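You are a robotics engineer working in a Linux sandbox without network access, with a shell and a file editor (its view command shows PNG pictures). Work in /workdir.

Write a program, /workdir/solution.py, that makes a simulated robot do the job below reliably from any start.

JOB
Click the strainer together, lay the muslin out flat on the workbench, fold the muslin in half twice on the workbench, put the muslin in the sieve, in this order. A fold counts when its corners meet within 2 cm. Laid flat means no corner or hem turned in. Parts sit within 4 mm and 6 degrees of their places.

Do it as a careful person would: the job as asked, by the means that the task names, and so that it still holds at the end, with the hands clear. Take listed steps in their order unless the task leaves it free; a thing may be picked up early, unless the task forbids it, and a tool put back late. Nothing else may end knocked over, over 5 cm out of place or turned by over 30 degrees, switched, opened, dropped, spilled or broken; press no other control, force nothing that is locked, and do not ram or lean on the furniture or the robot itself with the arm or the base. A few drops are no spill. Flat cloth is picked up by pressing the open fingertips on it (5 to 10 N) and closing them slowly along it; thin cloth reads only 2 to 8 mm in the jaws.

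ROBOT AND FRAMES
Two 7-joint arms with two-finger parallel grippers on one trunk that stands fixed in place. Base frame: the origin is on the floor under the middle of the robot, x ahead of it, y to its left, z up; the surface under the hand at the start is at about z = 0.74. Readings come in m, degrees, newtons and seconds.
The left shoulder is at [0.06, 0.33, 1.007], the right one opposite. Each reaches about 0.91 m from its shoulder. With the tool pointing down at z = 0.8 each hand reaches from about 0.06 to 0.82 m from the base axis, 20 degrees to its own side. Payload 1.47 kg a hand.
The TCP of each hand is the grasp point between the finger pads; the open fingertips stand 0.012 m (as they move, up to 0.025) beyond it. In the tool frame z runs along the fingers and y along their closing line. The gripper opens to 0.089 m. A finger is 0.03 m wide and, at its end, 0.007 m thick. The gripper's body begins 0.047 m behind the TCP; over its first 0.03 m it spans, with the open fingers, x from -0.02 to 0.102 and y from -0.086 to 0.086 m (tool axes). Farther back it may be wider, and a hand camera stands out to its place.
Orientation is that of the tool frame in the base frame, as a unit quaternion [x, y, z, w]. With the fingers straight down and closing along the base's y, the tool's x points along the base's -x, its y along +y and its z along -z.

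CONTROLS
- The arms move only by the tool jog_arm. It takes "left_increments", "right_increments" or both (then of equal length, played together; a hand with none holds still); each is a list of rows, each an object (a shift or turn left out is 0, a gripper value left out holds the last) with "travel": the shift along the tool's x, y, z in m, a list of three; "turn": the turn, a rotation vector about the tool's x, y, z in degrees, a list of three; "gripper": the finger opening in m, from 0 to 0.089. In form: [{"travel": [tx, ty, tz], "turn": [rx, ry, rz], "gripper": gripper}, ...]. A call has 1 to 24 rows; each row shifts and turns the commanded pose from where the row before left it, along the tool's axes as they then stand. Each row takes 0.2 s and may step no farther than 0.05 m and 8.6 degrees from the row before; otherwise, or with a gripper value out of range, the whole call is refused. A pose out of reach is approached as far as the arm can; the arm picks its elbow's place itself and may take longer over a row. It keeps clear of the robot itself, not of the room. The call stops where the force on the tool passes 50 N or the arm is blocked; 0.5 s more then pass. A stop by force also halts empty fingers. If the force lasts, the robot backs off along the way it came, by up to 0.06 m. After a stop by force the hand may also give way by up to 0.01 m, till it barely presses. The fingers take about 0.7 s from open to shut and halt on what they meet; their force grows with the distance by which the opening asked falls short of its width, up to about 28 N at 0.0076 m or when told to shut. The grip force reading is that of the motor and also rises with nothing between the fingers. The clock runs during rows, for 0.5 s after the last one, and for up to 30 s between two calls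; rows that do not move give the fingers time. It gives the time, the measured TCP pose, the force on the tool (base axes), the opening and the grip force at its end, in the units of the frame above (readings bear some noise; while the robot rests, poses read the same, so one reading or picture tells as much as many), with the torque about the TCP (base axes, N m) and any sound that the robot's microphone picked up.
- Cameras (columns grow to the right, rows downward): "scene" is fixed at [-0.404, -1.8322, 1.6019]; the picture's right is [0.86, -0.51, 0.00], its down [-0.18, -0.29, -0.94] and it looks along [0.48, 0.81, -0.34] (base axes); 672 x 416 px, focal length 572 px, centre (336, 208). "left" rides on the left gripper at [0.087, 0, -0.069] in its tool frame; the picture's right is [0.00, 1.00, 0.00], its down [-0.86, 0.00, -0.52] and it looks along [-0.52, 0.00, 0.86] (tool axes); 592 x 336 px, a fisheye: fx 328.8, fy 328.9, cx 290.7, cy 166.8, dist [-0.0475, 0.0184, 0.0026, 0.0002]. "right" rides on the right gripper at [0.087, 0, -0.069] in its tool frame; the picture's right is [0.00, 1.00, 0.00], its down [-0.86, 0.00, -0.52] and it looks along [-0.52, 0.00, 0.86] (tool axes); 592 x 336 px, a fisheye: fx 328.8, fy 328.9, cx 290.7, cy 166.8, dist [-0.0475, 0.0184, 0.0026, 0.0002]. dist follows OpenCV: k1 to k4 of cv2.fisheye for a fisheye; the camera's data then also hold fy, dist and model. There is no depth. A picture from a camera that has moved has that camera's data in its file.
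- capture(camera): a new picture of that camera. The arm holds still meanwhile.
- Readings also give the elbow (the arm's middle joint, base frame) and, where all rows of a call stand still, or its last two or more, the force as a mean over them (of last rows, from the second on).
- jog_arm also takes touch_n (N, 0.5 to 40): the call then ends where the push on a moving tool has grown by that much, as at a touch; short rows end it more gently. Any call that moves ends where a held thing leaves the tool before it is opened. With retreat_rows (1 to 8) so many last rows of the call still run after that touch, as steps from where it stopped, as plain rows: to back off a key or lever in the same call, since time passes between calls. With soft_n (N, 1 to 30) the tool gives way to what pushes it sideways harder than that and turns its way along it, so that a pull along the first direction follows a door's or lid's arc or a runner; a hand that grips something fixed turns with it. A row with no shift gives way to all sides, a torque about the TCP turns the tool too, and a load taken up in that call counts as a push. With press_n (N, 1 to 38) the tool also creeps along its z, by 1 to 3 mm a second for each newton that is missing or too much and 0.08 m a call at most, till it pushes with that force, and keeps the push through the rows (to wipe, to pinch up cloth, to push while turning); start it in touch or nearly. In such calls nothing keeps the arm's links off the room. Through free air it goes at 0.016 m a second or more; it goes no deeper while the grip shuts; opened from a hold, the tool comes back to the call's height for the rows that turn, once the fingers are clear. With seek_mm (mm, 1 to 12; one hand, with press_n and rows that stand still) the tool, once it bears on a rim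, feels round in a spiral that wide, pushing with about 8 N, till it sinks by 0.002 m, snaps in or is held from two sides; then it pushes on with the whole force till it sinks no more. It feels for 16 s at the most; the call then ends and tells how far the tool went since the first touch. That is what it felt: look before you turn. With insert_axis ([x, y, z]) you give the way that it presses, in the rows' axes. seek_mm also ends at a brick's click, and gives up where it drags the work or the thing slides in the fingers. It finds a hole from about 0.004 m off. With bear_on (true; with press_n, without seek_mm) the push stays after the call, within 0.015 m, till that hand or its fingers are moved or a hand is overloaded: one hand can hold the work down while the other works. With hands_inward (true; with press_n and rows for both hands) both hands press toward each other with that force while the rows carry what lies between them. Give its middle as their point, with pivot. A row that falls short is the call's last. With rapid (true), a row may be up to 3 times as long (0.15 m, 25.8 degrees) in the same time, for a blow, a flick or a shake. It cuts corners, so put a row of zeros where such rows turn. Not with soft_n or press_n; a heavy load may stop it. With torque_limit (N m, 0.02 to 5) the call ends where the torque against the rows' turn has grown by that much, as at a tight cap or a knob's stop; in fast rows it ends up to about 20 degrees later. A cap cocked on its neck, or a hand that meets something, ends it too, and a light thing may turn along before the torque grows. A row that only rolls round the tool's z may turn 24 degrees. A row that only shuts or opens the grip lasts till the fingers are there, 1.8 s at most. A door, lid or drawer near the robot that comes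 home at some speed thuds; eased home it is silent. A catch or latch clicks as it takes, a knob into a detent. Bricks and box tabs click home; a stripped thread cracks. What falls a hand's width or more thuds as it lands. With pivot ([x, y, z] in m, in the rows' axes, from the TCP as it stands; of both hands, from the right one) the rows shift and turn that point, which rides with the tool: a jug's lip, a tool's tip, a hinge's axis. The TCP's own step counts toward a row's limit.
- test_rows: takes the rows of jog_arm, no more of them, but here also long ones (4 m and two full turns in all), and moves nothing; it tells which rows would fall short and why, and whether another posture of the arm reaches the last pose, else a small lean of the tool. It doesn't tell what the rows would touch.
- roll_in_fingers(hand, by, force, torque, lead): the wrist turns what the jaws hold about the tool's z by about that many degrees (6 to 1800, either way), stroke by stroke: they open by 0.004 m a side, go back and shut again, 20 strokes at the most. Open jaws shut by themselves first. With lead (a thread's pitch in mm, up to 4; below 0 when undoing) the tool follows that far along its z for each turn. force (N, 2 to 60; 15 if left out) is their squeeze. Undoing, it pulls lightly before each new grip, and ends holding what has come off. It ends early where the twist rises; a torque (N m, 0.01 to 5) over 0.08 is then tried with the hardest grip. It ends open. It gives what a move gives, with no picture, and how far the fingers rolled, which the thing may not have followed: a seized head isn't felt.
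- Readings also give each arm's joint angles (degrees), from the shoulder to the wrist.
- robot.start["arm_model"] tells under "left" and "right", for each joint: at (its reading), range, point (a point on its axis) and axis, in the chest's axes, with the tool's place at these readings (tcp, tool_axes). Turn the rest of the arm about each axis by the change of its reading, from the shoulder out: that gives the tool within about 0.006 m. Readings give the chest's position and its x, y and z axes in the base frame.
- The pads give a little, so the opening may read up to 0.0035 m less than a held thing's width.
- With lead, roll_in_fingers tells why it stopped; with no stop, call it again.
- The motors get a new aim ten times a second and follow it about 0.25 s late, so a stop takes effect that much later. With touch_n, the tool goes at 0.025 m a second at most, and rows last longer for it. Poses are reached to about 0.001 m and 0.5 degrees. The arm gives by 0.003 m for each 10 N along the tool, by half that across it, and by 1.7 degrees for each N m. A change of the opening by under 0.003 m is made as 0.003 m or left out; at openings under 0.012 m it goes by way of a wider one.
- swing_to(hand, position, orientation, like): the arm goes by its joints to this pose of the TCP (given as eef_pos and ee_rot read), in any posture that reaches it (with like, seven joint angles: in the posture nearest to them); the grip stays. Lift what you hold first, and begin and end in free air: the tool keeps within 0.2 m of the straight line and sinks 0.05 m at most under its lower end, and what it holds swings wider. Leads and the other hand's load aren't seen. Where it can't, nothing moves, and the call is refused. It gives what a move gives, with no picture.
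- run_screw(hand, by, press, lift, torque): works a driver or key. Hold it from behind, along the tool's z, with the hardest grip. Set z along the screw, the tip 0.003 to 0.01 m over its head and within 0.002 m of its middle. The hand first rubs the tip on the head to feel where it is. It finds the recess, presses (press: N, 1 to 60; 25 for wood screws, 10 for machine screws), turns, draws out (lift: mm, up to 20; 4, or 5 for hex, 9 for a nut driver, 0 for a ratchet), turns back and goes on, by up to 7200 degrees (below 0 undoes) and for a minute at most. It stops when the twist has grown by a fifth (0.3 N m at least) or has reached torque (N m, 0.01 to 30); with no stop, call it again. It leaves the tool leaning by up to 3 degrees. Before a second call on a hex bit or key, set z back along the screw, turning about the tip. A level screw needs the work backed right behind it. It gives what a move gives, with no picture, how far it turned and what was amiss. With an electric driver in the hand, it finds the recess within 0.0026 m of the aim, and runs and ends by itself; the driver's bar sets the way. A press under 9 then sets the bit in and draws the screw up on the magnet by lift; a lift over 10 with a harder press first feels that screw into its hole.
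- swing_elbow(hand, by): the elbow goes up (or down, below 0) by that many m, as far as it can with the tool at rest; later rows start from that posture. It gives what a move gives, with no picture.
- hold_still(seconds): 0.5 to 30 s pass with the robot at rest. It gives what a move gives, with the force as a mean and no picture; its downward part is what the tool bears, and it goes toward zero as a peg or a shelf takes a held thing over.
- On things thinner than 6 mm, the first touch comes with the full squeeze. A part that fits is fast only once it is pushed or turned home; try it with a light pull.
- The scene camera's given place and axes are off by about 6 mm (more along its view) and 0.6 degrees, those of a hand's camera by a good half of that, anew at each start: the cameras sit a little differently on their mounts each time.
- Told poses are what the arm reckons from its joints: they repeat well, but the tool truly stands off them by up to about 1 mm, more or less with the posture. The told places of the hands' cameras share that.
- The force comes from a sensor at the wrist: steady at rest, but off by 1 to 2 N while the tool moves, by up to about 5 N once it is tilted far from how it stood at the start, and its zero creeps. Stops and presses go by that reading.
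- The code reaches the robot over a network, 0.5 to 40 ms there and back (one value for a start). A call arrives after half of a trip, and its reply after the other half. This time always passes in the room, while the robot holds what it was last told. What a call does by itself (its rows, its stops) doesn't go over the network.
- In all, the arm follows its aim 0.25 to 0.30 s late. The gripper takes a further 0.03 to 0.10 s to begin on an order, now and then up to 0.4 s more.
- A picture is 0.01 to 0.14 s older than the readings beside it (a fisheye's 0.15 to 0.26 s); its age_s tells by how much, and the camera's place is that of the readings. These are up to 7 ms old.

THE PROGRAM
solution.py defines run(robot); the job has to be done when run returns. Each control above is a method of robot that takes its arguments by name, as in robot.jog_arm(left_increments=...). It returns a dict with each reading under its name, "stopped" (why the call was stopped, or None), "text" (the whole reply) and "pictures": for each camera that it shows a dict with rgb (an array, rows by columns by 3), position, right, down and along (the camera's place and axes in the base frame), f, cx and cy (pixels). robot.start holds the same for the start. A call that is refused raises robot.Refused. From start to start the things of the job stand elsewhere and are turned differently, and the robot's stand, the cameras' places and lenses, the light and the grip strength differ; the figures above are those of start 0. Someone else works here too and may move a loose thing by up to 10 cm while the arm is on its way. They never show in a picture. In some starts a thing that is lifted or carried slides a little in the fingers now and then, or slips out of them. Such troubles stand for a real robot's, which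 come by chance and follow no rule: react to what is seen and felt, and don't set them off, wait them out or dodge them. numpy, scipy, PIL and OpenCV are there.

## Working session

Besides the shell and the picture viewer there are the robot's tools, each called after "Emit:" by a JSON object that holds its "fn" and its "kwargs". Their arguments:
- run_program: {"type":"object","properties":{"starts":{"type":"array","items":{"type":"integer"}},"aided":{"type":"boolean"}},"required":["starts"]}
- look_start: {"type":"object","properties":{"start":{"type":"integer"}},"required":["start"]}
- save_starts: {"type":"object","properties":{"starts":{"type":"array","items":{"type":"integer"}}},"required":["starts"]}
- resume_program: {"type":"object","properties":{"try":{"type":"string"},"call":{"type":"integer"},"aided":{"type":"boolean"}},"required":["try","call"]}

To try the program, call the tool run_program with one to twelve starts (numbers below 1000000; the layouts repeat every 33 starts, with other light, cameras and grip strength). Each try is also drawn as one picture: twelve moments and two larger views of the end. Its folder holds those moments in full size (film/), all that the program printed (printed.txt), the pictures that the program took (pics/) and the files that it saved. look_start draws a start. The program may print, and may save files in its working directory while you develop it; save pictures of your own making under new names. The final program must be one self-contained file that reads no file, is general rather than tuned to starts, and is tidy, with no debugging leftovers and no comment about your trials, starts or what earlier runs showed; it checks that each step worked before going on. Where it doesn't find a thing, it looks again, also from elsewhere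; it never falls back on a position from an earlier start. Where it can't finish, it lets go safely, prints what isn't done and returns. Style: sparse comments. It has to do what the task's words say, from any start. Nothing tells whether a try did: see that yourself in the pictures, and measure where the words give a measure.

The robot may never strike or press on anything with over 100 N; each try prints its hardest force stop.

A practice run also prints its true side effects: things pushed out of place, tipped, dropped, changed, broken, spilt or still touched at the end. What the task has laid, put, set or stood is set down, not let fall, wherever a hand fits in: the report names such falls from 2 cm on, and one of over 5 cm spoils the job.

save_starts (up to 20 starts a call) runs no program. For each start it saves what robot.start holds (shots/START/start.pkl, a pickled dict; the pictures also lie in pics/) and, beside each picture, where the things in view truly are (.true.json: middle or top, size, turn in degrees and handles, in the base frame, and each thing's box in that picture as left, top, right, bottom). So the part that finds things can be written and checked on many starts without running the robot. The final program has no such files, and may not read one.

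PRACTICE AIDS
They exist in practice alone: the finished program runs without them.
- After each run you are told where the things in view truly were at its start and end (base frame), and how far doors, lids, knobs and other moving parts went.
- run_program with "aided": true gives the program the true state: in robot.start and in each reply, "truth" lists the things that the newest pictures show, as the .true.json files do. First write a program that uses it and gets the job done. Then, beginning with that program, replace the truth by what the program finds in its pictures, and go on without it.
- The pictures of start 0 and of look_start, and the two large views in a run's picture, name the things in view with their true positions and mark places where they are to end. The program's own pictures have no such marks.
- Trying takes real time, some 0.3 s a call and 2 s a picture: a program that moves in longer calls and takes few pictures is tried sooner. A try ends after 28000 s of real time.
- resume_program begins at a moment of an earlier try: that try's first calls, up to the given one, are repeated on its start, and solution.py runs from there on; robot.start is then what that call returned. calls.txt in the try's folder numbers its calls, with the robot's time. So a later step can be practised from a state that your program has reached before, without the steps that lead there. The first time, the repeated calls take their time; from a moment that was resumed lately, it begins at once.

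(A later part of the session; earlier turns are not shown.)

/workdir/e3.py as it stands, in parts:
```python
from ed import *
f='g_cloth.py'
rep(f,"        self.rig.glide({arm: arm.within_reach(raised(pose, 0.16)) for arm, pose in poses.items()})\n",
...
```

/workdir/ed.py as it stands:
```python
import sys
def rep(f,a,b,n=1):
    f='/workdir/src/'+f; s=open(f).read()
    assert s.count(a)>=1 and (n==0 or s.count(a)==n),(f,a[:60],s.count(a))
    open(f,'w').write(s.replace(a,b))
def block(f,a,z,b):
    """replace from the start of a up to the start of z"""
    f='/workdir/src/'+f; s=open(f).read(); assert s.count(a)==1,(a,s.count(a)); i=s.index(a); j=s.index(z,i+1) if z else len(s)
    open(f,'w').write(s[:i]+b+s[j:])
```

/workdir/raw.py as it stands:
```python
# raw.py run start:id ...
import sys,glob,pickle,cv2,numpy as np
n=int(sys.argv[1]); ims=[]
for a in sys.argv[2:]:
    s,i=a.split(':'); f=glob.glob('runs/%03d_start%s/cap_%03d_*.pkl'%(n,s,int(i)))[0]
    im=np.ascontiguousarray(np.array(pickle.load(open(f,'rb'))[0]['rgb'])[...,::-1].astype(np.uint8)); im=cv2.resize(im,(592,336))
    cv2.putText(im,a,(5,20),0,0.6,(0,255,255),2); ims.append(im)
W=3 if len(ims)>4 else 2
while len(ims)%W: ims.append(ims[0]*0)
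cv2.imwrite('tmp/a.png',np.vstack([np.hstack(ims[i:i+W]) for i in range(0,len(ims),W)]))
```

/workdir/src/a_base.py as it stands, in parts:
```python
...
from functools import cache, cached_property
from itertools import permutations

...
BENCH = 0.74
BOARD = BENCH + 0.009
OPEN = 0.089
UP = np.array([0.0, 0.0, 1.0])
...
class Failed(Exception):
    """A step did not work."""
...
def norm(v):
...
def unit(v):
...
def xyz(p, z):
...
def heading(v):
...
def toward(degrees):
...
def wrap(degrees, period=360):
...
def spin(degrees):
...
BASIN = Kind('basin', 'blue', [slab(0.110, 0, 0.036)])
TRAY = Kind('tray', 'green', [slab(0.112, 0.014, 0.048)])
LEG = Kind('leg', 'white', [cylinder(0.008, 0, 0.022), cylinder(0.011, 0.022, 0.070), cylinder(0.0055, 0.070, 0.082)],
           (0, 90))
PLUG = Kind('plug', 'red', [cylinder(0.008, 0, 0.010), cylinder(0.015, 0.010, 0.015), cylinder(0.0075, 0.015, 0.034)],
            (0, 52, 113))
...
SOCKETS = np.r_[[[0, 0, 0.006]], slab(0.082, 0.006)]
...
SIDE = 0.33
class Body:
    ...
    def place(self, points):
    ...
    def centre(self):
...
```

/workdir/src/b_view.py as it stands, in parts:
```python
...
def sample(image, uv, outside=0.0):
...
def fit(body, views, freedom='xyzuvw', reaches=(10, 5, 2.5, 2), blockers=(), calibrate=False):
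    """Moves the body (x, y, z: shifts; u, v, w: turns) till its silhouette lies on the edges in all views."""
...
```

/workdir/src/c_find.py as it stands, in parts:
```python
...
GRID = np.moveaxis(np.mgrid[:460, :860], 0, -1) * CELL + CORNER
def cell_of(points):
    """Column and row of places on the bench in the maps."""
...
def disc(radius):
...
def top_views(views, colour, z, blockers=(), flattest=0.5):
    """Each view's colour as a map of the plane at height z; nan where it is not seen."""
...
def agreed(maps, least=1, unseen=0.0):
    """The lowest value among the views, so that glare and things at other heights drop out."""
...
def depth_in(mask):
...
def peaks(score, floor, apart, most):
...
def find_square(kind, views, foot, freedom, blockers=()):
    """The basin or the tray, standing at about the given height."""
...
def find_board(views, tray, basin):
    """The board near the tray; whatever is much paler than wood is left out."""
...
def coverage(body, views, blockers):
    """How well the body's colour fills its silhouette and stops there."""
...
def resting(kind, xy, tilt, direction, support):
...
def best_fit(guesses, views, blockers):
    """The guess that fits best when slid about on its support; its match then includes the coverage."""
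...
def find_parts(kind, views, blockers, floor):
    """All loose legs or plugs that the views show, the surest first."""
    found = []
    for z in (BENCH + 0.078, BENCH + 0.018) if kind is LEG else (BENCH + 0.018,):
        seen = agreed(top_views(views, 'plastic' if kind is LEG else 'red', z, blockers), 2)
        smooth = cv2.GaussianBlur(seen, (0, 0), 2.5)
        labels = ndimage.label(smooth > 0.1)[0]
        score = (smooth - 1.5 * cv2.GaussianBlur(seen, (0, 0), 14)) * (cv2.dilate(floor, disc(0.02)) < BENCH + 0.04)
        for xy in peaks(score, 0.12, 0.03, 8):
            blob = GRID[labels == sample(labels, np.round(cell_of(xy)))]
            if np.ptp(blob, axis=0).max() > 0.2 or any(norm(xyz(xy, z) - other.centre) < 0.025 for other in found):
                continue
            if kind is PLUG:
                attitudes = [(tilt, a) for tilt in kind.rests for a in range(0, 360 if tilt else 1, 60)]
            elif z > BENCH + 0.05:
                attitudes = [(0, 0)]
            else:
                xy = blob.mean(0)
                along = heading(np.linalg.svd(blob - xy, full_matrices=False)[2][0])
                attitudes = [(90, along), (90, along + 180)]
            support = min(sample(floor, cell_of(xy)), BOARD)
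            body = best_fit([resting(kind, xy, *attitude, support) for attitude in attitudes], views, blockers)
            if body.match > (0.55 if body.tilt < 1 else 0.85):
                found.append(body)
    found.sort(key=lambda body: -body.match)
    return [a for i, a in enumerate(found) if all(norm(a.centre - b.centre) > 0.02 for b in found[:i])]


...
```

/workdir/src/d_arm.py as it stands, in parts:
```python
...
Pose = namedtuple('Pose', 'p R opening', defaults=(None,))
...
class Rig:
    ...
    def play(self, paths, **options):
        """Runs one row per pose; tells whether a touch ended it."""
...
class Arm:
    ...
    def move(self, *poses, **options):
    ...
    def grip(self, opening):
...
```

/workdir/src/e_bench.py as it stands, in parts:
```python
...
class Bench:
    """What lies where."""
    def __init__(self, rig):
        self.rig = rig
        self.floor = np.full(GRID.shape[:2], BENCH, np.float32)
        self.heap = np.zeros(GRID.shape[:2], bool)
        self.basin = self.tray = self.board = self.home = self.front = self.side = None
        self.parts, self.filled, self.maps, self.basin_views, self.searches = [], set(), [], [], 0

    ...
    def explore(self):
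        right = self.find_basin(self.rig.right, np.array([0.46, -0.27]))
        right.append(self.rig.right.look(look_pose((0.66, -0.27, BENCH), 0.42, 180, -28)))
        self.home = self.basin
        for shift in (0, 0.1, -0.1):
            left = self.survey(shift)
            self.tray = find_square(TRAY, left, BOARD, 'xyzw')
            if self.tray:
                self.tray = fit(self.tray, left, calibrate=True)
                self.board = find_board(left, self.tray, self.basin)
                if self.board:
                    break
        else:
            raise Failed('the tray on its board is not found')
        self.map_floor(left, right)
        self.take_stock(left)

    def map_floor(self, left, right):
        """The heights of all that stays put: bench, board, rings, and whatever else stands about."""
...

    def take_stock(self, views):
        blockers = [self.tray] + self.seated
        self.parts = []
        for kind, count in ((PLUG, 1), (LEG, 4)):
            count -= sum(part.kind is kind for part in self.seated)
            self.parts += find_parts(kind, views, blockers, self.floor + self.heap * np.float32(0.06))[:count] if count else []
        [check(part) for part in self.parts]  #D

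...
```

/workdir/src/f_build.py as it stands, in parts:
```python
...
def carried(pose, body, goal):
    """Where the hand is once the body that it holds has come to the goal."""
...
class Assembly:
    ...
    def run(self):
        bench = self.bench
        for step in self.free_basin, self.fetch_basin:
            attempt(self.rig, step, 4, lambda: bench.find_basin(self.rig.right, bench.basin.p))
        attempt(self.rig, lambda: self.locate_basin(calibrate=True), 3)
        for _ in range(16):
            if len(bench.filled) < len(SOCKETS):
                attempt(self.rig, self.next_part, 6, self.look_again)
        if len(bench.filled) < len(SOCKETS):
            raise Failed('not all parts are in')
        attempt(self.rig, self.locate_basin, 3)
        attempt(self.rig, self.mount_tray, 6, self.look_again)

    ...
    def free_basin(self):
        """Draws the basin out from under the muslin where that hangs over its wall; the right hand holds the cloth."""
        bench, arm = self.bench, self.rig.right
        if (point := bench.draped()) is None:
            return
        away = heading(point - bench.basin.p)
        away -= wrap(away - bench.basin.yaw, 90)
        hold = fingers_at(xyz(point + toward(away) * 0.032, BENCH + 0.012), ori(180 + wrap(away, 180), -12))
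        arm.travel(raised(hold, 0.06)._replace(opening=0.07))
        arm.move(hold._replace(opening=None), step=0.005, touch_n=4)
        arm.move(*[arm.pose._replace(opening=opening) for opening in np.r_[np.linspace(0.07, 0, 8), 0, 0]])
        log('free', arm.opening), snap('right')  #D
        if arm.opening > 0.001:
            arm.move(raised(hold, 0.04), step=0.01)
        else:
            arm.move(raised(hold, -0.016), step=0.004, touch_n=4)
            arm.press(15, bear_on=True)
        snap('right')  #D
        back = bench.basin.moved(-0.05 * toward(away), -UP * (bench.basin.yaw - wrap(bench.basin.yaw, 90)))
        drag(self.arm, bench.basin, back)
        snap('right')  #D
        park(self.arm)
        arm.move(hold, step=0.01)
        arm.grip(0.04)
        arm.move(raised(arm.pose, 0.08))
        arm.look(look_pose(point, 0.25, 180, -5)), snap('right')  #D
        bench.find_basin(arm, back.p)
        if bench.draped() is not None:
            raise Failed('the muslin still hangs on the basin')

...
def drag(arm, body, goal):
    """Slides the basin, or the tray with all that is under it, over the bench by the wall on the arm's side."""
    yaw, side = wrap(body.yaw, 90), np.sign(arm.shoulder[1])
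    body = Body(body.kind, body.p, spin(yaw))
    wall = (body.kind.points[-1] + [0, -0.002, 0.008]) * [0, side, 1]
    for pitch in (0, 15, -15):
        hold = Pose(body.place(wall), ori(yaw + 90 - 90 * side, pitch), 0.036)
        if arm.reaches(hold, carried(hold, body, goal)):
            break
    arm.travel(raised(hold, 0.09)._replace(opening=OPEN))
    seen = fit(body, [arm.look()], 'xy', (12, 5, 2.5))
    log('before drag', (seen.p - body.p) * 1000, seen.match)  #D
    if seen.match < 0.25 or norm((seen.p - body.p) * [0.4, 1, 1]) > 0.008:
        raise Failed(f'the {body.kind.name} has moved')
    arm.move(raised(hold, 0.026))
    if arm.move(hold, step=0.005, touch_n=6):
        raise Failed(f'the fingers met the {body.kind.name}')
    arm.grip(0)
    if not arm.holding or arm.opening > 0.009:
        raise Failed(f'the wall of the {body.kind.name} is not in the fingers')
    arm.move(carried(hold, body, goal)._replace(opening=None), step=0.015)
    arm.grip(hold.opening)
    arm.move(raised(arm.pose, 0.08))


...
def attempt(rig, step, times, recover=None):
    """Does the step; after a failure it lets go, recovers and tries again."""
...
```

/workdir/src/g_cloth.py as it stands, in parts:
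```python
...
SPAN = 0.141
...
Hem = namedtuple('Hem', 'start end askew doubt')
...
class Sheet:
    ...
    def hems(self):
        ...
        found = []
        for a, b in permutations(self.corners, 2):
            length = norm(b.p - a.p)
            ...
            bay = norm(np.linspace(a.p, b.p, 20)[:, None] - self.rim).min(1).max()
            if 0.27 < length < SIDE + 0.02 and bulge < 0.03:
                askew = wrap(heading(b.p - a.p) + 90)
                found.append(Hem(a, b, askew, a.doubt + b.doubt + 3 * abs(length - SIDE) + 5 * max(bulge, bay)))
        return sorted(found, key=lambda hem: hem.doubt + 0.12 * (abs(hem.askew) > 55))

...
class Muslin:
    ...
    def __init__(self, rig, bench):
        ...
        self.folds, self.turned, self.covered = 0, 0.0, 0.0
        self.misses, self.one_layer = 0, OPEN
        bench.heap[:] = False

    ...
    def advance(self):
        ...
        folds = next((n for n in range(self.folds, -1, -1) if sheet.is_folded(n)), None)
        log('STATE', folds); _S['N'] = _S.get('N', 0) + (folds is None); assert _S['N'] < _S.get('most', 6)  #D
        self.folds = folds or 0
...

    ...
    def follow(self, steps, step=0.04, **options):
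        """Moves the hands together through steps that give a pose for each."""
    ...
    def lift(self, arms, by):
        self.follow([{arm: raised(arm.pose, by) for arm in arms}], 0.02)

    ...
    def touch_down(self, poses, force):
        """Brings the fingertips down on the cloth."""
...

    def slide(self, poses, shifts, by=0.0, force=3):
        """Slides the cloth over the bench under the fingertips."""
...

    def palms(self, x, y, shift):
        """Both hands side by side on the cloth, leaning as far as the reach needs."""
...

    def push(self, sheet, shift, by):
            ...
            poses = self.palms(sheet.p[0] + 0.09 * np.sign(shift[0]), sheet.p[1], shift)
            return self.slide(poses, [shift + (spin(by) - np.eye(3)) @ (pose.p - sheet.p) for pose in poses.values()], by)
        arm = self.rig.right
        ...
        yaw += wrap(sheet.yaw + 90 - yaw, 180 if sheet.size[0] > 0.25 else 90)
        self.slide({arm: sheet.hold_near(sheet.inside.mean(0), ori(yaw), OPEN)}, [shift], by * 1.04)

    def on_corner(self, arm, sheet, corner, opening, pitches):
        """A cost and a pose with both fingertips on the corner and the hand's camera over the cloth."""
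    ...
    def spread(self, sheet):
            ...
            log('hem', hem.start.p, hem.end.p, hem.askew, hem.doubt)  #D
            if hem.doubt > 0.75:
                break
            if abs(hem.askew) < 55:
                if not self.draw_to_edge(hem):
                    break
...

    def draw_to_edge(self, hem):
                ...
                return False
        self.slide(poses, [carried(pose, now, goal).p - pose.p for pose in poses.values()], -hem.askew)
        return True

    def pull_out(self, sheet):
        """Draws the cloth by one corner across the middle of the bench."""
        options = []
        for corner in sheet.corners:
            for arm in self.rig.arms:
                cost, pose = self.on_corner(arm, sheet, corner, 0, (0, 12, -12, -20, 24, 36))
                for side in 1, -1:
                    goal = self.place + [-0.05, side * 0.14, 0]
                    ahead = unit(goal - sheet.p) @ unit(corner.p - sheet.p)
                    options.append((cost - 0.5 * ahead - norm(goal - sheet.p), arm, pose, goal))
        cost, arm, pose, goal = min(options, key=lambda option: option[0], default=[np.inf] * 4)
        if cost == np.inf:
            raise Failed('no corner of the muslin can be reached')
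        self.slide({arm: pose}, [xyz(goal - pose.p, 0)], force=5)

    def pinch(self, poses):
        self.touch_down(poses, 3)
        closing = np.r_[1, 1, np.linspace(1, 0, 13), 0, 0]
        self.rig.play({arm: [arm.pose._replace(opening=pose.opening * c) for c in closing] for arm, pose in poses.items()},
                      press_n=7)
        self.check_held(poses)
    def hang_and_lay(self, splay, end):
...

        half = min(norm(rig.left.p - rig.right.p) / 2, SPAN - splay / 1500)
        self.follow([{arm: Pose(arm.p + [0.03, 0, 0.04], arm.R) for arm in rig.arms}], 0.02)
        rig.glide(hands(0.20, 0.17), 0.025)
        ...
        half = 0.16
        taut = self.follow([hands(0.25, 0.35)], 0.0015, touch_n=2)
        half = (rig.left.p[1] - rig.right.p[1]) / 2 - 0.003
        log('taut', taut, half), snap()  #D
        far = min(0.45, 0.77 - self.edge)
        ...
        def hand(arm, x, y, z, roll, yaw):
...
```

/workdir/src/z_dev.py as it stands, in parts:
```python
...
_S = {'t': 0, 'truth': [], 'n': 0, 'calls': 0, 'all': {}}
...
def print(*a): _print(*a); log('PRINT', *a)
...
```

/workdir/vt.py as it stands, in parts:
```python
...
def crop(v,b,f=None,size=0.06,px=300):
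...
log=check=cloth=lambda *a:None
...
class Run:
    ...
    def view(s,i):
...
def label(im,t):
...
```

```bash
cd /workdir && python3 raw.py 83 36:17 36:20 36:23; sed -n '/^def top_views/,/^def peaks/p' src/c_find.py; cat vt.py | head -40
```

```text
def top_views(views, colour, z, blockers=(), flattest=0.5):
    """Each view's colour as a map of the plane at height z; nan where it is not seen."""
    maps = []
    points = xyz(GRID[::4, ::4] + 1.5 * CELL, z)
    for view in views:
        uv = np.dstack([view.project(points), unit(view.pose()[0] - points)[..., 2]]).astype(np.float32)
        u, v, steep = cv2.split(cv2.resize(uv, GRID.shape[1::-1]))
        shown = (cv2.remap(view.visible(blockers), u, v, cv2.INTER_LINEAR) > 0.99) & (steep > flattest)
        maps.append(np.where(shown, cv2.remap(getattr(view, colour), u, v, cv2.INTER_LINEAR), np.nan))
    return np.array(maps, np.float32)


def agreed(maps, least=1, unseen=0.0):
    """The lowest value among the views, so that glare and things at other heights drop out."""
    return np.where(np.isfinite(maps).sum(0) >= least, np.fmin.reduce(maps), np.float32(unseen))


def depth_in(mask):
    return cv2.distanceTransform(np.uint8(mask), cv2.DIST_L2, 5) * CELL


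def patches(mask, radius):
    """The parts of the mask that have room for a disc of this radius, parted at their necks."""
    mask = ndimage.binary_fill_holes(cv2.morphologyEx(np.uint8(mask), cv2.MORPH_CLOSE, disc(0.004)))
    cores, count = ndimage.label(depth_in(mask) > radius)
    distance, nearest = ndimage.distance_transform_edt(cores == 0, CELL, return_indices=True)
    owner = cores[tuple(nearest)] * mask * (distance < radius + 0.08)
    return [ndimage.binary_propagation(cores == i, mask=owner == i) for i in range(1, count + 1)]


def peaks(score, floor, apart, most):
import glob,time
exec(''.join(open(f).read() for f in sorted(glob.glob('/workdir/src/[a-y]_*.py'))))
from data import dirs,caps,truth,named,mont,pickle
np.set_printoptions(precision=4,suppress=True,linewidth=200)
def views(d,pat,h,cam):
    return [View(p,cam,np.array(st[h+'_eef_pos']),Rotation.from_quat(st[h+'_ee_rot']).as_matrix(),st[h+'_opening']) for p,st in caps(d,pat)]
def body_of(t):
    k={'catch basin':BASIN,'mesh tray':TRAY,'stand leg':LEG,'drain plug':PLUG}[t['name']]
    R=spin(t['yaw'])@turn([t['tilt'] if t['tilt']>10 else 0,0,0])
    return Body(k,np.array(t['centre'])-R[:,2]*k.length/2,R)
def draw(v,bodies,f=None,z=1):
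    im=(v.rgb[...,::-1] if f is None else np.dstack([np.clip(getattr(v,f)*200,0,255)]*3)).astype(np.uint8).copy()
    im[v.clear<1]//=2; im[v.clear<1]+=np.uint8([40,0,40])
    im=cv2.resize(im,None,fx=z,fy=z,interpolation=cv2.INTER_CUBIC)
    for b in bodies:
        for u in v.project(b.place(v.outline(b)[0])):
            x,y=((u+0.5)*z-0.5).round().astype(int)
            if 0<=x<im.shape[1] and 0<=y<im.shape[0]: im[y,x]=(255,255,0)
    return im
def crop(v,b,f=None,size=0.06,px=300):
    uv=v.project(b.centre); k=size*330/norm(v.pose()[0]-b.centre); z=px/2/k
    im=(v.rgb[...,::-1] if f is None else np.dstack([np.clip(getattr(v,f)*200,0,255)]*3)).astype(np.uint8).copy()
    M=np.array([[z,0,px/2-uv[0]*z],[0,z,px/2-uv[1]*z]]); im=cv2.warpAffine(im,M,(px,px),flags=cv2.INTER_CUBIC)
    for u in v.project(b.place(v.outline(b)[0])): cv2.circle(im,tuple(((M@np.r_[u,1])*16).astype(int).tolist()),10,(255,200,0),-1,cv2.LINE_AA,4)
    return im
log=check=cloth=lambda *a:None
import os,re
class Run:
    def __init__(s,n,start=None):
        s.d=sorted(glob.glob('/workdir/runs/%03d_start%s'%(n,'*' if start is None else start)))[0]; s.cam={h:Camera() for h in HANDS}
        s.files={int(os.path.basename(f).split('_')[1]):f for f in glob.glob(s.d+'/cap_*.pkl')}; s.ids=sorted(s.files); s.log=open(s.d+'/log.txt').read()
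        for h in HANDS:
            k=[i for i in s.ids if h in os.path.basename(s.files[i])]
            if k: s.view(k[0])
        for h,m in zip(('right','left'),re.findall(r'CHECK basin.* m \S+ \[(.*)\]',s.log)): s.cam[h].offset=np.array(m.split(),float)*[.001,.001,.001,1,1,1]
    def view(s,i):
        p,st=pickle.load(open(s.files[i],'rb')); h=s.files[i][:-4].split('_')[-1]
        v=View(p,s.cam[h],np.array(st[h+'_eef_pos']),Rotation.from_quat(st[h+'_ee_rot']).as_matrix(),st[h+'_opening']); v.truth=st.get('truth',[]); v.i=i; return v
    def views(s,a,b): return [s.view(i) for i in s.ids if a<=i<=b]
def label(im,t):
```

View /workdir/tmp/a.png

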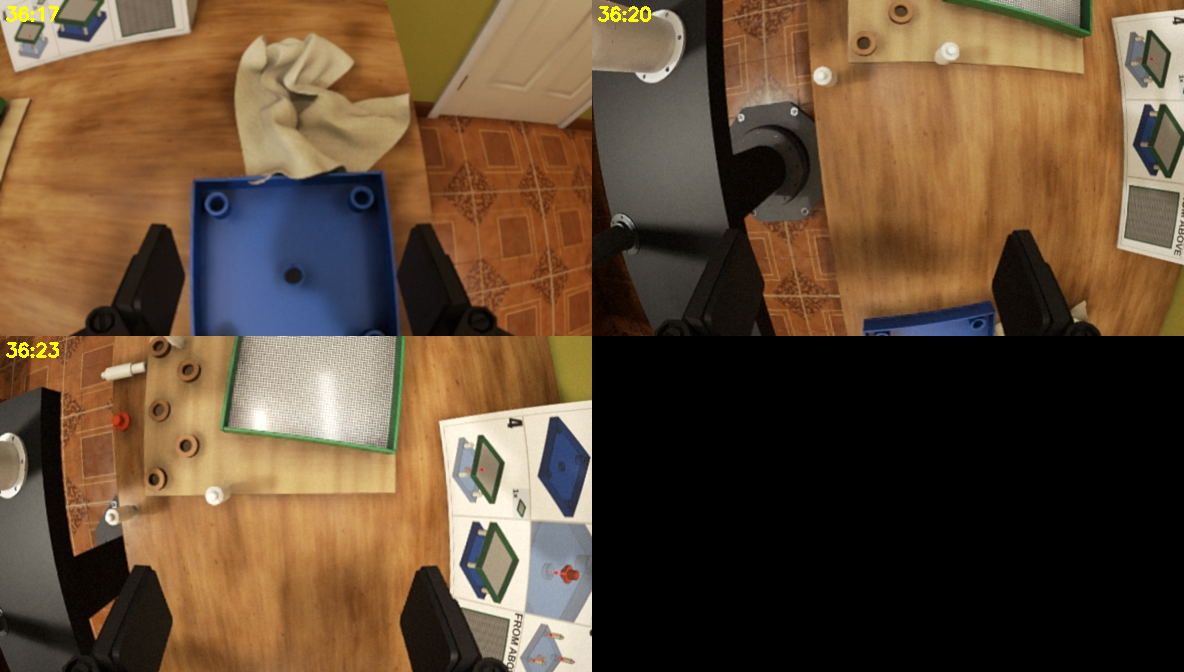

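```bash
cd /workdir && cat > t32.py <<'E'
import sys
from vt import *
import vt
from multiprocessing import Pool
def one(d):
    try:
        n,s=int(d[5:8]),int(d.split('start')[1]); r=Run(n,s); r.cam['left'].offset=np.zeros(6)
        R=[r.view(i) for i in r.ids[:5]]; L=[r.view(i) for i in r.ids[5:12]]
        b=Bench(None); b.basin=find_square(BASIN,R[1:4],BENCH,'xyw'); b.tray=fit(find_square(TRAY,L,BOARD,'xyzw'),L,calibrate=True); b.board=find_board(L,b.tray,b.basin); b.map_floor(L,R)
        T={tuple(np.round(t['centre'],2)):t for v in L for t in v.truth}.values(); out=[]
        for k,name in ((PLUG,'drain plug'),(LEG,'stand leg')):
            for p in find_parts(k,L,[b.tray],b.floor+b.heap*np.float32(0.06)):
                e=min(norm(p.centre-t['centre']) for t in T if t['name']==name)
                out.append('%.2f'%p.match if e<0.015 else 'FALSE(%s %s %.2f heap %.3f)'%(k.name,p.centre.round(2),p.match,sample(depth_in(~b.heap),cell_of(p.centre))))
        return d,out
    except Exception as e: return d,['ERR '+repr(e)]
ds=[d for d in sorted(glob.glob('runs/*')) if int(d[5:8])>=40 and os.path.exists(d+'/cap_038_left.pkl') and os.path.exists(d+'/cap_020_left.pkl')]
ds=list({d.split('start')[1]:d for d in ds}.values())
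res=Pool(6).map(one,ds); print(len(res))
for d,o in res:
    if len(o)!=5 or any(len(x)>4 for x in o): print(d,*o)
print(sorted(float(x) for d,o in res for x in o if len(x)==4)[:12])
E
nproc; time OMP_NUM_THREADS=1 python3 t32.py
```

```text
2
60
runs/053_start12 ERR KeyError('centre')
runs/058_start14 ERR KeyError('centre')
runs/053_start15 ERR KeyError('centre')
runs/058_start16 ERR KeyError('centre')
runs/058_start18 ERR KeyError('centre')
runs/058_start2 ERR KeyError('centre')
runs/052_start26 ERR KeyError('centre')
runs/058_start32 ERR KeyError('centre')
runs/058_start7 ERR KeyError('centre')
runs/058_start9 ERR KeyError('centre')
runs/058_start20 ERR KeyError('centre')
runs/058_start10 ERR KeyError('centre')
runs/058_start22 ERR KeyError('centre')
runs/058_start5 ERR KeyError('centre')
runs/058_start6 ERR KeyError('centre')
runs/064_start137 ERR KeyError('centre')
runs/064_start138 ERR KeyError('centre')
runs/063_start139 ERR KeyError('centre')
runs/063_start142 ERR KeyError('centre')
runs/064_start146 ERR KeyError('centre')
runs/063_start148 ERR KeyError('centre')
runs/064_start150 ERR KeyError('centre')
runs/064_start152 ERR KeyError('centre')
runs/064_start154 ERR KeyError('centre')
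runs/063_start156 ERR KeyError('centre')
runs/064_start161 ERR KeyError('centre')
runs/063_start164 ERR KeyError('centre')
runs/064_start132 ERR KeyError('centre')
runs/064_start133 ERR KeyError('centre')
runs/064_start134 ERR KeyError('centre')
runs/064_start135 ERR KeyError('centre')
runs/064_start136 ERR KeyError('centre')
runs/068_start140 ERR KeyError('centre')
runs/068_start143 ERR KeyError('centre')
runs/068_start145 ERR KeyError('centre')
runs/068_start149 ERR KeyError('centre')
runs/068_start151 ERR KeyError('centre')
runs/068_start153 ERR KeyError('centre')
runs/068_start155 ERR KeyError('centre')
runs/068_start157 ERR KeyError('centre')
runs/068_start159 ERR KeyError('centre')
runs/068_start160 ERR KeyError('centre')
runs/068_start162 ERR KeyError('centre')
runs/068_start163 ERR KeyError('centre')
runs/074_start167 ERR KeyError('centre')
runs/083_start168 ERR KeyError('centre')
runs/074_start173 ERR KeyError('centre')
runs/074_start174 ERR KeyError('centre')
runs/074_start176 ERR KeyError('centre')
runs/074_start177 ERR KeyError('centre')
runs/074_start180 ERR KeyError('centre')
runs/083_start184 ERR KeyError('centre')
runs/074_start186 ERR KeyError('centre')
runs/074_start191 ERR KeyError('centre')
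runs/074_start193 ERR KeyError('centre')
runs/074_start197 ERR KeyError('centre')
runs/083_start19 ERR KeyError('centre')
runs/083_start3 ERR KeyError('centre')
runs/083_start36 ERR KeyError('centre')
runs/083_start52 ERR KeyError('centre')
[]
real	1m25.455s
user	2m45.353s
sys	0m3.252s
```

```bash
cd /workdir && sed -i "s/for t in v.truth}.values()/for t in v.truth if 'centre' in t}.values()/" t32.py && OMP_NUM_THREADS=1 python3 t32.py | head -20
```

```text
60
runs/058_start2 1.69 1.80 1.60 1.58 1.42 FALSE(leg [ 0.43 -0.15  0.75] 1.01 heap 0.224) FALSE(leg [ 0.43 -0.12  0.78] 0.85 heap 0.221) FALSE(leg [ 0.79 -0.12  0.78] 0.60 heap 0.005) FALSE(leg [ 0.43 -0.1   0.78] 0.56 heap 0.226)
runs/058_start10 1.74 FALSE(plug [ 0.21 -0.18  0.76] 0.63 heap 0.295) 1.30 1.21 1.11 0.80
runs/058_start5 1.65 1.79 1.70 1.51 1.37 FALSE(leg [0.39 0.13 0.78] 1.15 heap 0.441)
runs/058_start6 1.77 FALSE(plug [ 0.22 -0.19  0.76] 0.72 heap 0.377) 1.83 1.71 1.66 1.42
runs/064_start137 1.61 1.81 1.74 1.55 1.41 FALSE(leg [0.39 0.14 0.78] 1.18 heap 0.445)
runs/063_start142 1.75 FALSE(plug [ 0.21 -0.18  0.76] 0.63 heap 0.297) 1.31 1.25 1.20 0.87
runs/063_start156 1.78 1.27 1.16 1.15
runs/064_start161 1.75 1.50 1.44 1.40 1.23 FALSE(leg [ 0.57 -0.21  0.75] 1.03 heap 0.001)
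runs/064_start132 1.64 1.62 1.59 1.47 1.41 FALSE(leg [ 0.41 -0.2   0.75] 1.08 heap 0.231)
runs/064_start133 1.75 1.79 1.69 1.66 1.35 FALSE(leg [ 0.64 -0.21  0.75] 1.02 heap 0.000)
runs/064_start135 1.75 1.76 1.60 1.43 1.37 FALSE(leg [ 0.64 -0.22  0.75] 1.20 heap 0.000)
runs/068_start140 1.74 1.59 1.36 1.31 1.28 FALSE(leg [ 0.64 -0.22  0.75] 1.02 heap 0.000)
runs/068_start145 1.78 1.69 1.49 1.34 FALSE(leg [ 0.64 -0.22  0.75] 1.30 heap 0.000) 1.27 FALSE(leg [0.33 0.22 0.78] 0.70 heap 0.482)
runs/068_start155 1.74 1.61 1.60 1.50 1.49 FALSE(leg [ 0.42 -0.19  0.75] 0.97 heap 0.246)
runs/068_start157 1.73 1.78 1.50 1.27 1.23 FALSE(leg [ 0.64 -0.21  0.75] 0.94 heap 0.000)
runs/068_start159 1.77 FALSE(plug [ 0.27 -0.17  0.76] 0.57 heap 0.294) 1.55 1.50 1.31 1.20 FALSE(leg [ 0.62 -0.21  0.75] 0.89 heap 0.000)
runs/068_start160 1.62 1.39 1.39 1.38 1.18 FALSE(leg [ 0.65 -0.22  0.75] 1.18 heap 0.000)
runs/068_start163 1.82 1.54 1.53 1.35 1.24 FALSE(leg [ 0.64 -0.21  0.75] 0.93 heap 0.000)
runs/083_start168 1.83 FALSE(plug [ 0.32 -0.17  0.76] 0.55 heap 0.295) 1.66 1.64 1.45 1.19 FALSE(leg [ 0.64 -0.21  0.75] 1.01 heap 0.000)
```

```bash
cd /workdir && python3 - <<'E'
from vt import *
ims=[]
for n,s,P in ((58,5,[(0.39,0.13,0.78)]),(63,156,None),(58,10,None)):
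    r=Run(n,s); L=[r.view(i) for i in r.ids[5:12]]
    T={tuple(np.round(t['centre'],2)):t for v in L for t in v.truth if t['name']=='stand leg'}; print(s,[(tuple(float(x) for x in k),t['tilt']) for k,t in T.items()]); print([l[10:60] for l in r.log.split('\n') if '#38 CHECK leg' in l])
    if P is None:
        F=[np.array(re.findall(r'\[(.*?)\]',l)[0].split(),float) for l in r.log.split('\n') if '#38 CHECK leg' in l][:3]
        P=[k for k in T if min(norm(np.array(k)-f) for f in F)>0.02]
    b=Body(LEG,np.array(P[0])-UP*0.041,np.eye(3)); ims.append(np.hstack([crop(v,b,size=0.09,px=230) for v in L]))
cv2.imwrite('tmp/a.png',np.vstack(ims))
E
```

```text
5 [((0.41, 0.24, 0.79), 0), ((0.51, 0.14, 0.75), 90), ((0.39, 0.12, 0.75), 90), ((0.46, 0.44, 0.78), 0)]
[' CHECK leg [0.512 0.134 0.751] err [-0.5 -0.7 -0. ', ' CHECK leg [0.391 0.118 0.751] err [-1.3 -1.2 -0. ', ' CHECK leg [0.456 0.444 0.781] err [-0.9 -0.2  0. ', ' CHECK leg [0.41  0.242 0.79 ] err [-0.2  0.1  0. ']
156 [((0.35, 0.32, 0.79), 0), ((0.41, 0.48, 0.79), 0), ((0.31, 0.45, 0.78), 0), ((0.32, 0.28, 0.78), 0)]
[' CHECK leg [0.352 0.317 0.79 ] err [ 1.2 -0.9  0. ', ' CHECK leg [0.315 0.452 0.781] err [ 1.1 -0.5  0. ', ' CHECK leg [0.414 0.481 0.79 ] err [1.6 0.7 0. ] t']
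10 [((0.27, 0.47, 0.79), 0), ((0.33, 0.37, 0.79), 0), ((0.36, 0.25, 0.79), 0), ((0.35, 0.32, 0.79), 0)]
[' CHECK leg [0.325 0.371 0.781] err [-1.4  1.6 -9. ', ' CHECK leg [0.352 0.32  0.781] err [-1.  -0.1 -9. ', ' CHECK leg [0.354 0.245 0.781] err [-1.  -0.8 -9. ', ' CHECK leg [0.263 0.469 0.781] err [-2.7  2.5 -9. ']
```

View /workdir/tmp/a.png

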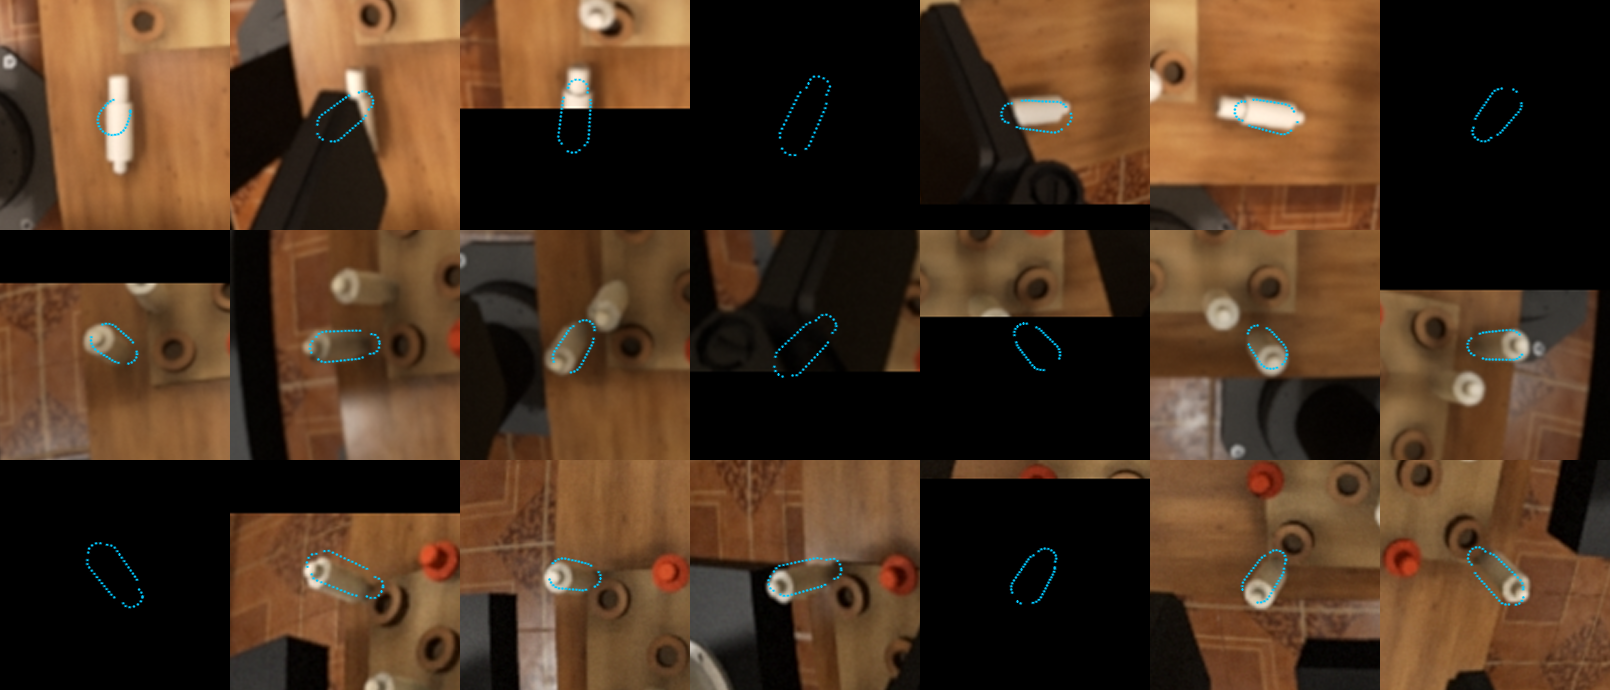

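```bash
cd /workdir && sed -n '/^def find_board/,/^def find_rim/p;/^def best_fit/,/^def find_parts/p' src/c_find.py; cat > t33.py <<'E'
from vt import *
def bench_of(n,s):
    r=Run(n,s); r.cam['left'].offset=np.zeros(6)
    R=[r.view(i) for i in r.ids[:5]]; L=[r.view(i) for i in r.ids[5:12]]
    b=Bench(None); b.basin=find_square(BASIN,R[1:4],BENCH,'xyw'); b.tray=fit(find_square(TRAY,L,BOARD,'xyzw'),L,calibrate=True); b.board=find_board(L,b.tray,b.basin); b.map_floor(L,R); return b,L,R
E
python3 - <<'E'
from t33 import *
b,L,R=bench_of(63,142); print(b.board.p,b.board.yaw,[ (t['centre'],t['yaw']) for t in L[2].truth if t['name']=='strainer board'], b.tray.p,[ t['centre'] for t in L[2].truth if t['name']=='mesh tray'])
print([(p.centre,round(p.match,2)) for p in find_parts(LEG,L,[b.tray],b.floor)])
b,L,R=bench_of(63,156); t=[t for v in L for t in v.truth if t['name']=='stand leg' and abs(t['centre'][1]-0.28)<0.01][0]; c=np.array(t['centre']); print(c)
for f in 'plastic','white','pale','light':
    m=top_views(L,f,BENCH+0.078,[b.tray]); print(f,np.array([sample(cv2.GaussianBlur(x,(0,0),2),cell_of(c)) for x in m]))
E
```

```text
def find_board(views, tray, basin):
    """The board near the tray; whatever is much paler than wood is left out."""
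    def pattern(q):
        out = (np.abs(q) - PLANK.points[-1])[..., :2].max(-1)
        ring = norm(q[:, :, None] - RINGS).min(-1)
        return [(np.abs(out + 0.008) < 0.007, np.abs(out - 0.008) < 0.007), ((ring > 0.019) & (ring < 0.026), ring < 0.017)]

    maps = top_views(views, 'tan', BOARD + 0.003, [tray, basin])
    away = ramp(norm(GRID[::2, ::2] - tray.p[:2]), 0.2, 1.2)
    score, yaw, xy = match_pattern(np.where(maps < 0.99, maps, np.nan), pattern, range(-60, 61, 3), away)
    return fit(Body(PLANK, xyz(xy, BENCH), spin(yaw)), views, 'xyw', (5, 2.5), [tray, basin]) if score > 0.15 else None


def find_rim(views, axis, within, span, blockers):
def best_fit(guesses, views, blockers):
    """The guess that fits best when slid about on its support; its match then includes the coverage."""
    bodies = [fit(guess, views, 'xyw' if guess.tilt > 1 else 'xy', (8, 4, 2), blockers) for guess in guesses]
    for body in bodies:
        body.match += coverage(body, views, blockers)
    return max(bodies, key=lambda body: body.match)


def find_parts(kind, views, blockers, floor):
[0.4452 0.3467 0.74  ] -1.7321415767034793 [([0.445, 0.347, 0.751], -92.0)] [0.5336 0.3829 0.7492] [[0.533, 0.383, 0.773]]
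[(array([0.3267, 0.3693, 0.79  ]), np.float64(1.31)), (array([0.3548, 0.2454, 0.79  ]), np.float64(1.25)), (array([0.3531, 0.3194, 0.79  ]), np.float64(1.2)), (array([ 0.5719, -0.2101,  0.7509]), np.float64(1.09)), (array([0.2626, 0.4688, 0.781 ]), np.float64(0.87))]
[0.315 0.28  0.781]
plastic [0.7668 0.4391 0.6037    nan    nan 0.9252 0.972 ]
white [0.6725 0.5285 0.6079    nan    nan 0.8048 0.8717]
pale [0.6051 0.4807 0.5534    nan    nan 0.7296 0.7848]
light [0.9275 0.5817 0.6856    nan    nan 1.051  1.0926]
```

```bash
cd /workdir && sed -n '/^def coverage/,/^def best_fit/p' src/c_find.py; python3 - <<'E'
from t33 import *
b,L,R=bench_of(63,156); z=BENCH+0.078; floor=b.floor
seen = agreed(top_views(L, 'plastic', z, [b.tray]), 2); smooth = cv2.GaussianBlur(seen, (0, 0), 2.5); labels = ndimage.label(smooth > 0.1)[0]
score = (smooth - 1.5 * cv2.GaussianBlur(seen, (0, 0), 14)) * (cv2.dilate(floor, disc(0.02)) < BENCH + 0.04)
for xy in peaks(score, 0.12, 0.03, 12):
    blob = GRID[labels == sample(labels, np.round(cell_of(xy)))]
    body=best_fit([resting(LEG, xy, 0,0, min(sample(floor, cell_of(xy)), BOARD))],L,[b.tray])
    print(xy,sample(score,cell_of(xy)).round(2),np.ptp(blob,axis=0),round(body.match,2),round(coverage(body,L,[b.tray]),2))
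print(b.front, GRID[0,0], GRID[-1,-1])
E
```

```text
def coverage(body, views, blockers):
    """How well the body's colour fills its silhouette and stops there."""
    scores = []
    for view in views:
        inside = np.zeros(view.rgb.shape[:2], np.uint8)
        for piece in body.kind.pieces:
            fill_hull(inside, view.project(body.place(piece)), 1)
        shown = view.visible(blockers) > 0
        if (shown & (inside > 0)).sum() > max(60, 0.7 * inside.sum()):
            colour = view.plastic if body.kind is LEG else view.red
            width = 2 * round(0.008 * view.f[0] / norm(view.pose()[0] - body.centre)) + 3
            around = cv2.dilate(inside, np.ones((width, width))) > cv2.dilate(inside, np.ones((3, 3)))
            scores.append(colour[shown & (inside > 0)].mean() - colour[shown & around].sum() / inside.sum())
    return np.mean(scores) if scores else 0.0


def resting(kind, xy, tilt, direction, support):
    R = turn(np.cross(UP, toward(direction)) * tilt)
    return Body(kind, xyz(xy[:2] - R[:2, 2] * kind.length / 2, support - (kind.points @ R[2]).min()), R)


def best_fit(guesses, views, blockers):
[0.412 0.48 ] 0.56 [0.028 0.028] 1.15 0.46
[0.742 0.144] 0.55 [0.304 0.442] -0.19 -0.19
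[0.316 0.452] 0.45 [0.028 0.02 ] 1.16 0.33
[0.354 0.318] 0.45 [0.026 0.028] 1.27 0.4
[0.786 0.33 ] 0.4 [0.304 0.442] 0.59 0.28
[0.778 0.25 ] 0.34 [0.304 0.442] 0.14 0.0
[ 0.554 -0.094] 0.34 [0.094 0.064] -0.05 -0.05
[0.732 0.078] 0.32 [0.304 0.442] -0.15 -0.15
[0.78  0.282] 0.32 [0.304 0.442] 0.2 0.05
[0.726 0.02 ] 0.32 [0.304 0.442] -0.11 -0.11
[0.318 0.28 ] 0.31 [0.02  0.018] 1.14 0.3
[0.768 0.198] 0.26 [0.304 0.442] -0.15 -0.15
0.28176961886187607 [ 0.1 -0.8] [1.018 0.918]
```

```bash
cd /workdir && python3 - <<'E'
from ed import *
rep('c_find.py','''    found = []
    for z in (BENCH + 0.078''','''    def apart(a, b):
        first, second = (part.place(np.linspace(0, UP * kind.length, 12)) for part in (a, b))
        return norm(first[:, None] - second).min() > 0.014

    found, low = [], np.float32(cv2.dilate(floor, disc(0.02)) < BENCH + 0.04)
    for z in (BENCH + 0.078''')
rep('c_find.py','''* (cv2.dilate(floor, disc(0.02)) < BENCH + 0.04)
        for xy in peaks(score, 0.12, 0.03, 8):''','''* low
        for xy in peaks(score, 0.12, 0.03, 30):''')
rep('c_find.py','''(0.55 if body.tilt < 1 else 0.85):''','''(0.55 if body.tilt < 1 else 0.85) and sample(low, cell_of(body.centre)):''')
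rep('c_find.py','''all(norm(a.centre - b.centre) > 0.02 for b in found[:i])''','''all(apart(a, b) for b in found[:i])''')
rep('e_bench.py','''        self.take_stock(left)
''','''        self.take_stock(left, self.basin)
''')
rep('e_bench.py','''    def take_stock(self, views):
        blockers = [self.tray] + self.seated
''','''    def take_stock(self, views, *empty):
        blockers = [self.tray, *self.seated, *empty]
''')
rep('e_bench.py','''        self.home = self.basin
''','')
rep('e_bench.py','self.board = self.home = ','self.board = ')
rep('f_build.py','''    arm.move(carried(hold, body, goal)._replace(opening=None), step=0.015)
''','''    along_front = Body(body.kind, xyz([min(body.p[0], goal.p[0]), (goal if goal.p[0] > body.p[0] else body).p[1]], goal.p[2]), goal.R)
    arm.move(*[carried(hold, body, place)._replace(opening=None) for place in (along_front, goal)], step=0.015)
''')
rep('f_build.py','''        arm.move(hold, step=0.01)
        arm.grip(0.04)''','''        arm.move(hold._replace(p=hold.p + toward(away) * 0.02), step=0.01)
        arm.grip(0.04)''')
E
grep -n "\.home" src/*.py; sed -i "s/find_parts(k,L,\[b.tray\]/find_parts(k,L,[b.tray,b.basin]/" t32.py;  OMP_NUM_THREADS=1 python3 t32.py | head -20
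```

```text
src/d_arm.py:75:        self.home = Pose(model['tcp'] @ chest + origin, (model['tool_axes'] @ chest).T)
src/d_arm.py:97:        return R @ self.home.p + t, R @ self.home.R, np.array(pivots), np.array(axes)
60
runs/058_start10 1.74 FALSE(plug [ 0.21 -0.18  0.76] 0.63 heap 0.295) 1.30 1.21 1.11 0.80
runs/058_start6 1.77 FALSE(plug [ 0.22 -0.19  0.76] 0.72 heap 0.377) 1.83 1.71 1.66 1.42
runs/063_start142 1.75 FALSE(plug [ 0.21 -0.18  0.76] 0.63 heap 0.297) 1.31 1.25 1.20 0.87
runs/068_start159 1.77 FALSE(plug [ 0.27 -0.17  0.76] 0.57 heap 0.294) 1.55 1.50 1.31 1.20
runs/083_start168 1.83 FALSE(plug [ 0.32 -0.17  0.76] 0.55 heap 0.295) 1.66 1.64 1.45 1.19
runs/074_start180 1.63 FALSE(plug [0.27 0.88 0.76] 0.87 heap 1.251) 1.38 1.37 1.23 1.18
[0.8, 0.87, 1.01, 1.08, 1.11, 1.11, 1.13, 1.13, 1.14, 1.14, 1.14, 1.15]
```

```bash
cd /workdir && cat mkstate.py xb.sh x3.py; python3 - <<'E'
from ed import *
block('g_cloth.py','    def slide(self','    def palms(','''    def slide(self, poses, *stops, by=0.0, force=3):
        """Slides the cloth over the bench under the fingertips; each stop gives a shift for each hand."""
        self.touch_down(poses, 1.5)
        steps = [np.zeros((len(poses), 3))] * 4
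        for stop in np.array(stops):
            steps.extend(np.linspace(steps[-1], stop, 3 + int(max(norm(stop - steps[-1]).max() / 0.012, abs(by) / 5)))[1:])
        angles = np.r_[0, 0, 0, np.linspace(0, by, len(steps) - 3)]
        self.rig.play({arm: [Pose(arm.p + shifts[i], spin(angle) @ arm.R) for shifts, angle in zip(steps, angles)]
                       for i, arm in enumerate(poses)}, press_n=force)
        self.turned += by
        self.lift(poses, 0.06)

''')
rep('g_cloth.py','for pose in poses.values()], by)','for pose in poses.values()], by=by)')
rep('g_cloth.py','[shift], by * 1.04)','[shift], by=by * 1.04)')
rep('g_cloth.py','for pose in poses.values()], -hem.askew)','for pose in poses.values()], by=-hem.askew)')
block('g_cloth.py','    def pull_out(self','    def pinch(','''    def pull_out(self, sheet):
        """Draws the cloth by one corner across the bench, round the strainer."""
        goals = [self.place + [-0.05, 0.14, 0], self.place + [-0.05, -0.14, 0], xyz(self.strainer + [0.24, 0.04], BENCH)]
        options = []
        for corner, arm in product(sheet.corners, self.rig.arms):
            cost, pose = self.on_corner(arm, sheet, corner, 0, (0, 12, -12, -20, 24, 36))
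            for goal in goals:
                if pose and norm(goal - corner.p) > 0.1 and norm((goal - arm.shoulder)[:2]) < 0.74:
                    ahead = unit(goal - sheet.p) @ unit(corner.p - sheet.p)
                    options.append((cost - 0.5 * ahead - norm(goal - sheet.p), arm, pose, goal))
        if not options:
            raise Failed('no corner of the muslin can be reached')
        _, arm, pose, goal = min(options, key=lambda option: option[0])
        right, left = sorted([pose.p, goal], key=lambda p: p[1])
        clear = np.array([right[0], self.strainer[1] + 0.21, BENCH])
        stops = [clear, goal] if right[1] < clear[1] < left[1] else [goal]
        self.pulls += 1
        self.slide({arm: pose}, *[[xyz(stop - pose.p, 0)] for stop in stops], force=5)

''')
rep('a_base.py','import permutations','import permutations, product')
rep('g_cloth.py','''            if 0.27 < length < SIDE + 0.02 and bulge < 0.03:
                askew = wrap(heading(b.p - a.p) + 90)
                found.append(Hem(a, b, askew, a.doubt + b.doubt + 3 * abs(length - SIDE) + 5 * max(bulge, bay)))
''','''            if 0.19 < length < SIDE + 0.02 and bulge < 0.06:
                doubt = a.doubt + b.doubt + 3 * abs(length - SIDE) + 5 * max(bulge, bay) + (length < 0.27 or bulge > 0.03)
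                found.append(Hem(a, b, wrap(heading(b.p - a.p) + 90), doubt))
''')
rep('g_cloth.py','''            if hem.doubt > 0.75:
                break
            if abs(hem.askew) < 55:
''','''            if hem.doubt > 0.75 and self.pulls < 3:
                break
            if hem.doubt < 0.75 and abs(hem.askew) < 55:
''')
rep('g_cloth.py','''        half = min(norm(rig.left.p - rig.right.p) / 2, SPAN - splay / 1500)
''','''        self.pulls = 0
        half = min(norm(rig.left.p - rig.right.p) / 2, SPAN - splay / 1500)
''')
rep('g_cloth.py','''        taut = self.follow(''','''        self.follow(''')
rep('g_cloth.py',"log('taut', taut, half)","log('taut', half)")
rep('g_cloth.py','self.misses, self.one_layer = 0, OPEN','self.pulls, self.misses, self.one_layer = 0, 0, OPEN')
rep('g_cloth.py',"; _S['N'] = _S.get('N', 0) + (folds is None); assert _S['N'] < _S.get('most', 6)","; _S['N'] = _S.get('N', 0) + (folds is None); assert _S['N'] < _S.get('most', 9)")
rep('f_build.py','''        for _ in range(16):
            if len(bench.filled) < len(SOCKETS):''','''        if len(bench.parts) < len(SOCKETS):
            attempt(self.rig, self.look_again, 3)
        for _ in range(16):
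            if len(bench.filled) < len(SOCKETS):''')
E
```

```text
import sys,base64,zlib
from vt import *
out=pickle.load(open('tmp/states.pkl','rb')) if os.path.exists('tmp/states.pkl') else {}
for a in sys.argv[1:]:
    n,s=map(int,a.split('_')); r=Run(n,s); rig,b,L=rebuild(r)
    out[s]=dict(floor=b.floor,front=b.front,side=b.side,board=(b.board.p,b.board.R),home=(b.home.p,b.home.R),cam={h:(r.cam[h].offset,r.cam[h].wood) for h in HANDS})
    print(a,b.front,b.side)
pickle.dump(out,open('tmp/states.pkl','wb'))
open('state.py','w').write('_STATE = %r\n'%base64.b64encode(zlib.compress(pickle.dumps(out),9))+'''
def restore(robot):
    import base64, zlib
    rig = Rig(robot); b = Bench(rig); robot.capture(camera='scene'); robot.capture(camera='right')
    S = _pk.loads(zlib.decompress(base64.b64decode(_STATE))); s = S[START]
    b.floor, b.front, b.side, b.board, b.home = s['floor'], s['front'], s['side'], Body(PLANK, *s['board']), Body(BASIN, *s['home'])
    for a in rig.arms: a.camera.offset, a.camera.wood = s['cam'][a.name]
    t = _S['all']['mesh tray']; R = spin(wrap(t['yaw'], 90))
    b.tray, b.basin = Body(TRAY, xyz(t['centre'], BENCH + TRAY_SEAT), R), Body(BASIN, xyz(t['centre'], BENCH), R)
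    return rig, b, Muslin(rig, b)
''')
#!/bin/bash
# xb.sh start file [python overrides]
cd /workdir; printf 'START = %s\n%s\n' "$1" "$3" > tmp/over.py; ./build.sh state.py $2 tmp/over.py
FOLDED, TURNED = 0, 0
def run(robot):
    rig, b, m = restore(robot)
    m.folds, m.turned = FOLDED, TURNED
    any(attempt(rig, m.advance, 2) for _ in range(8))
```

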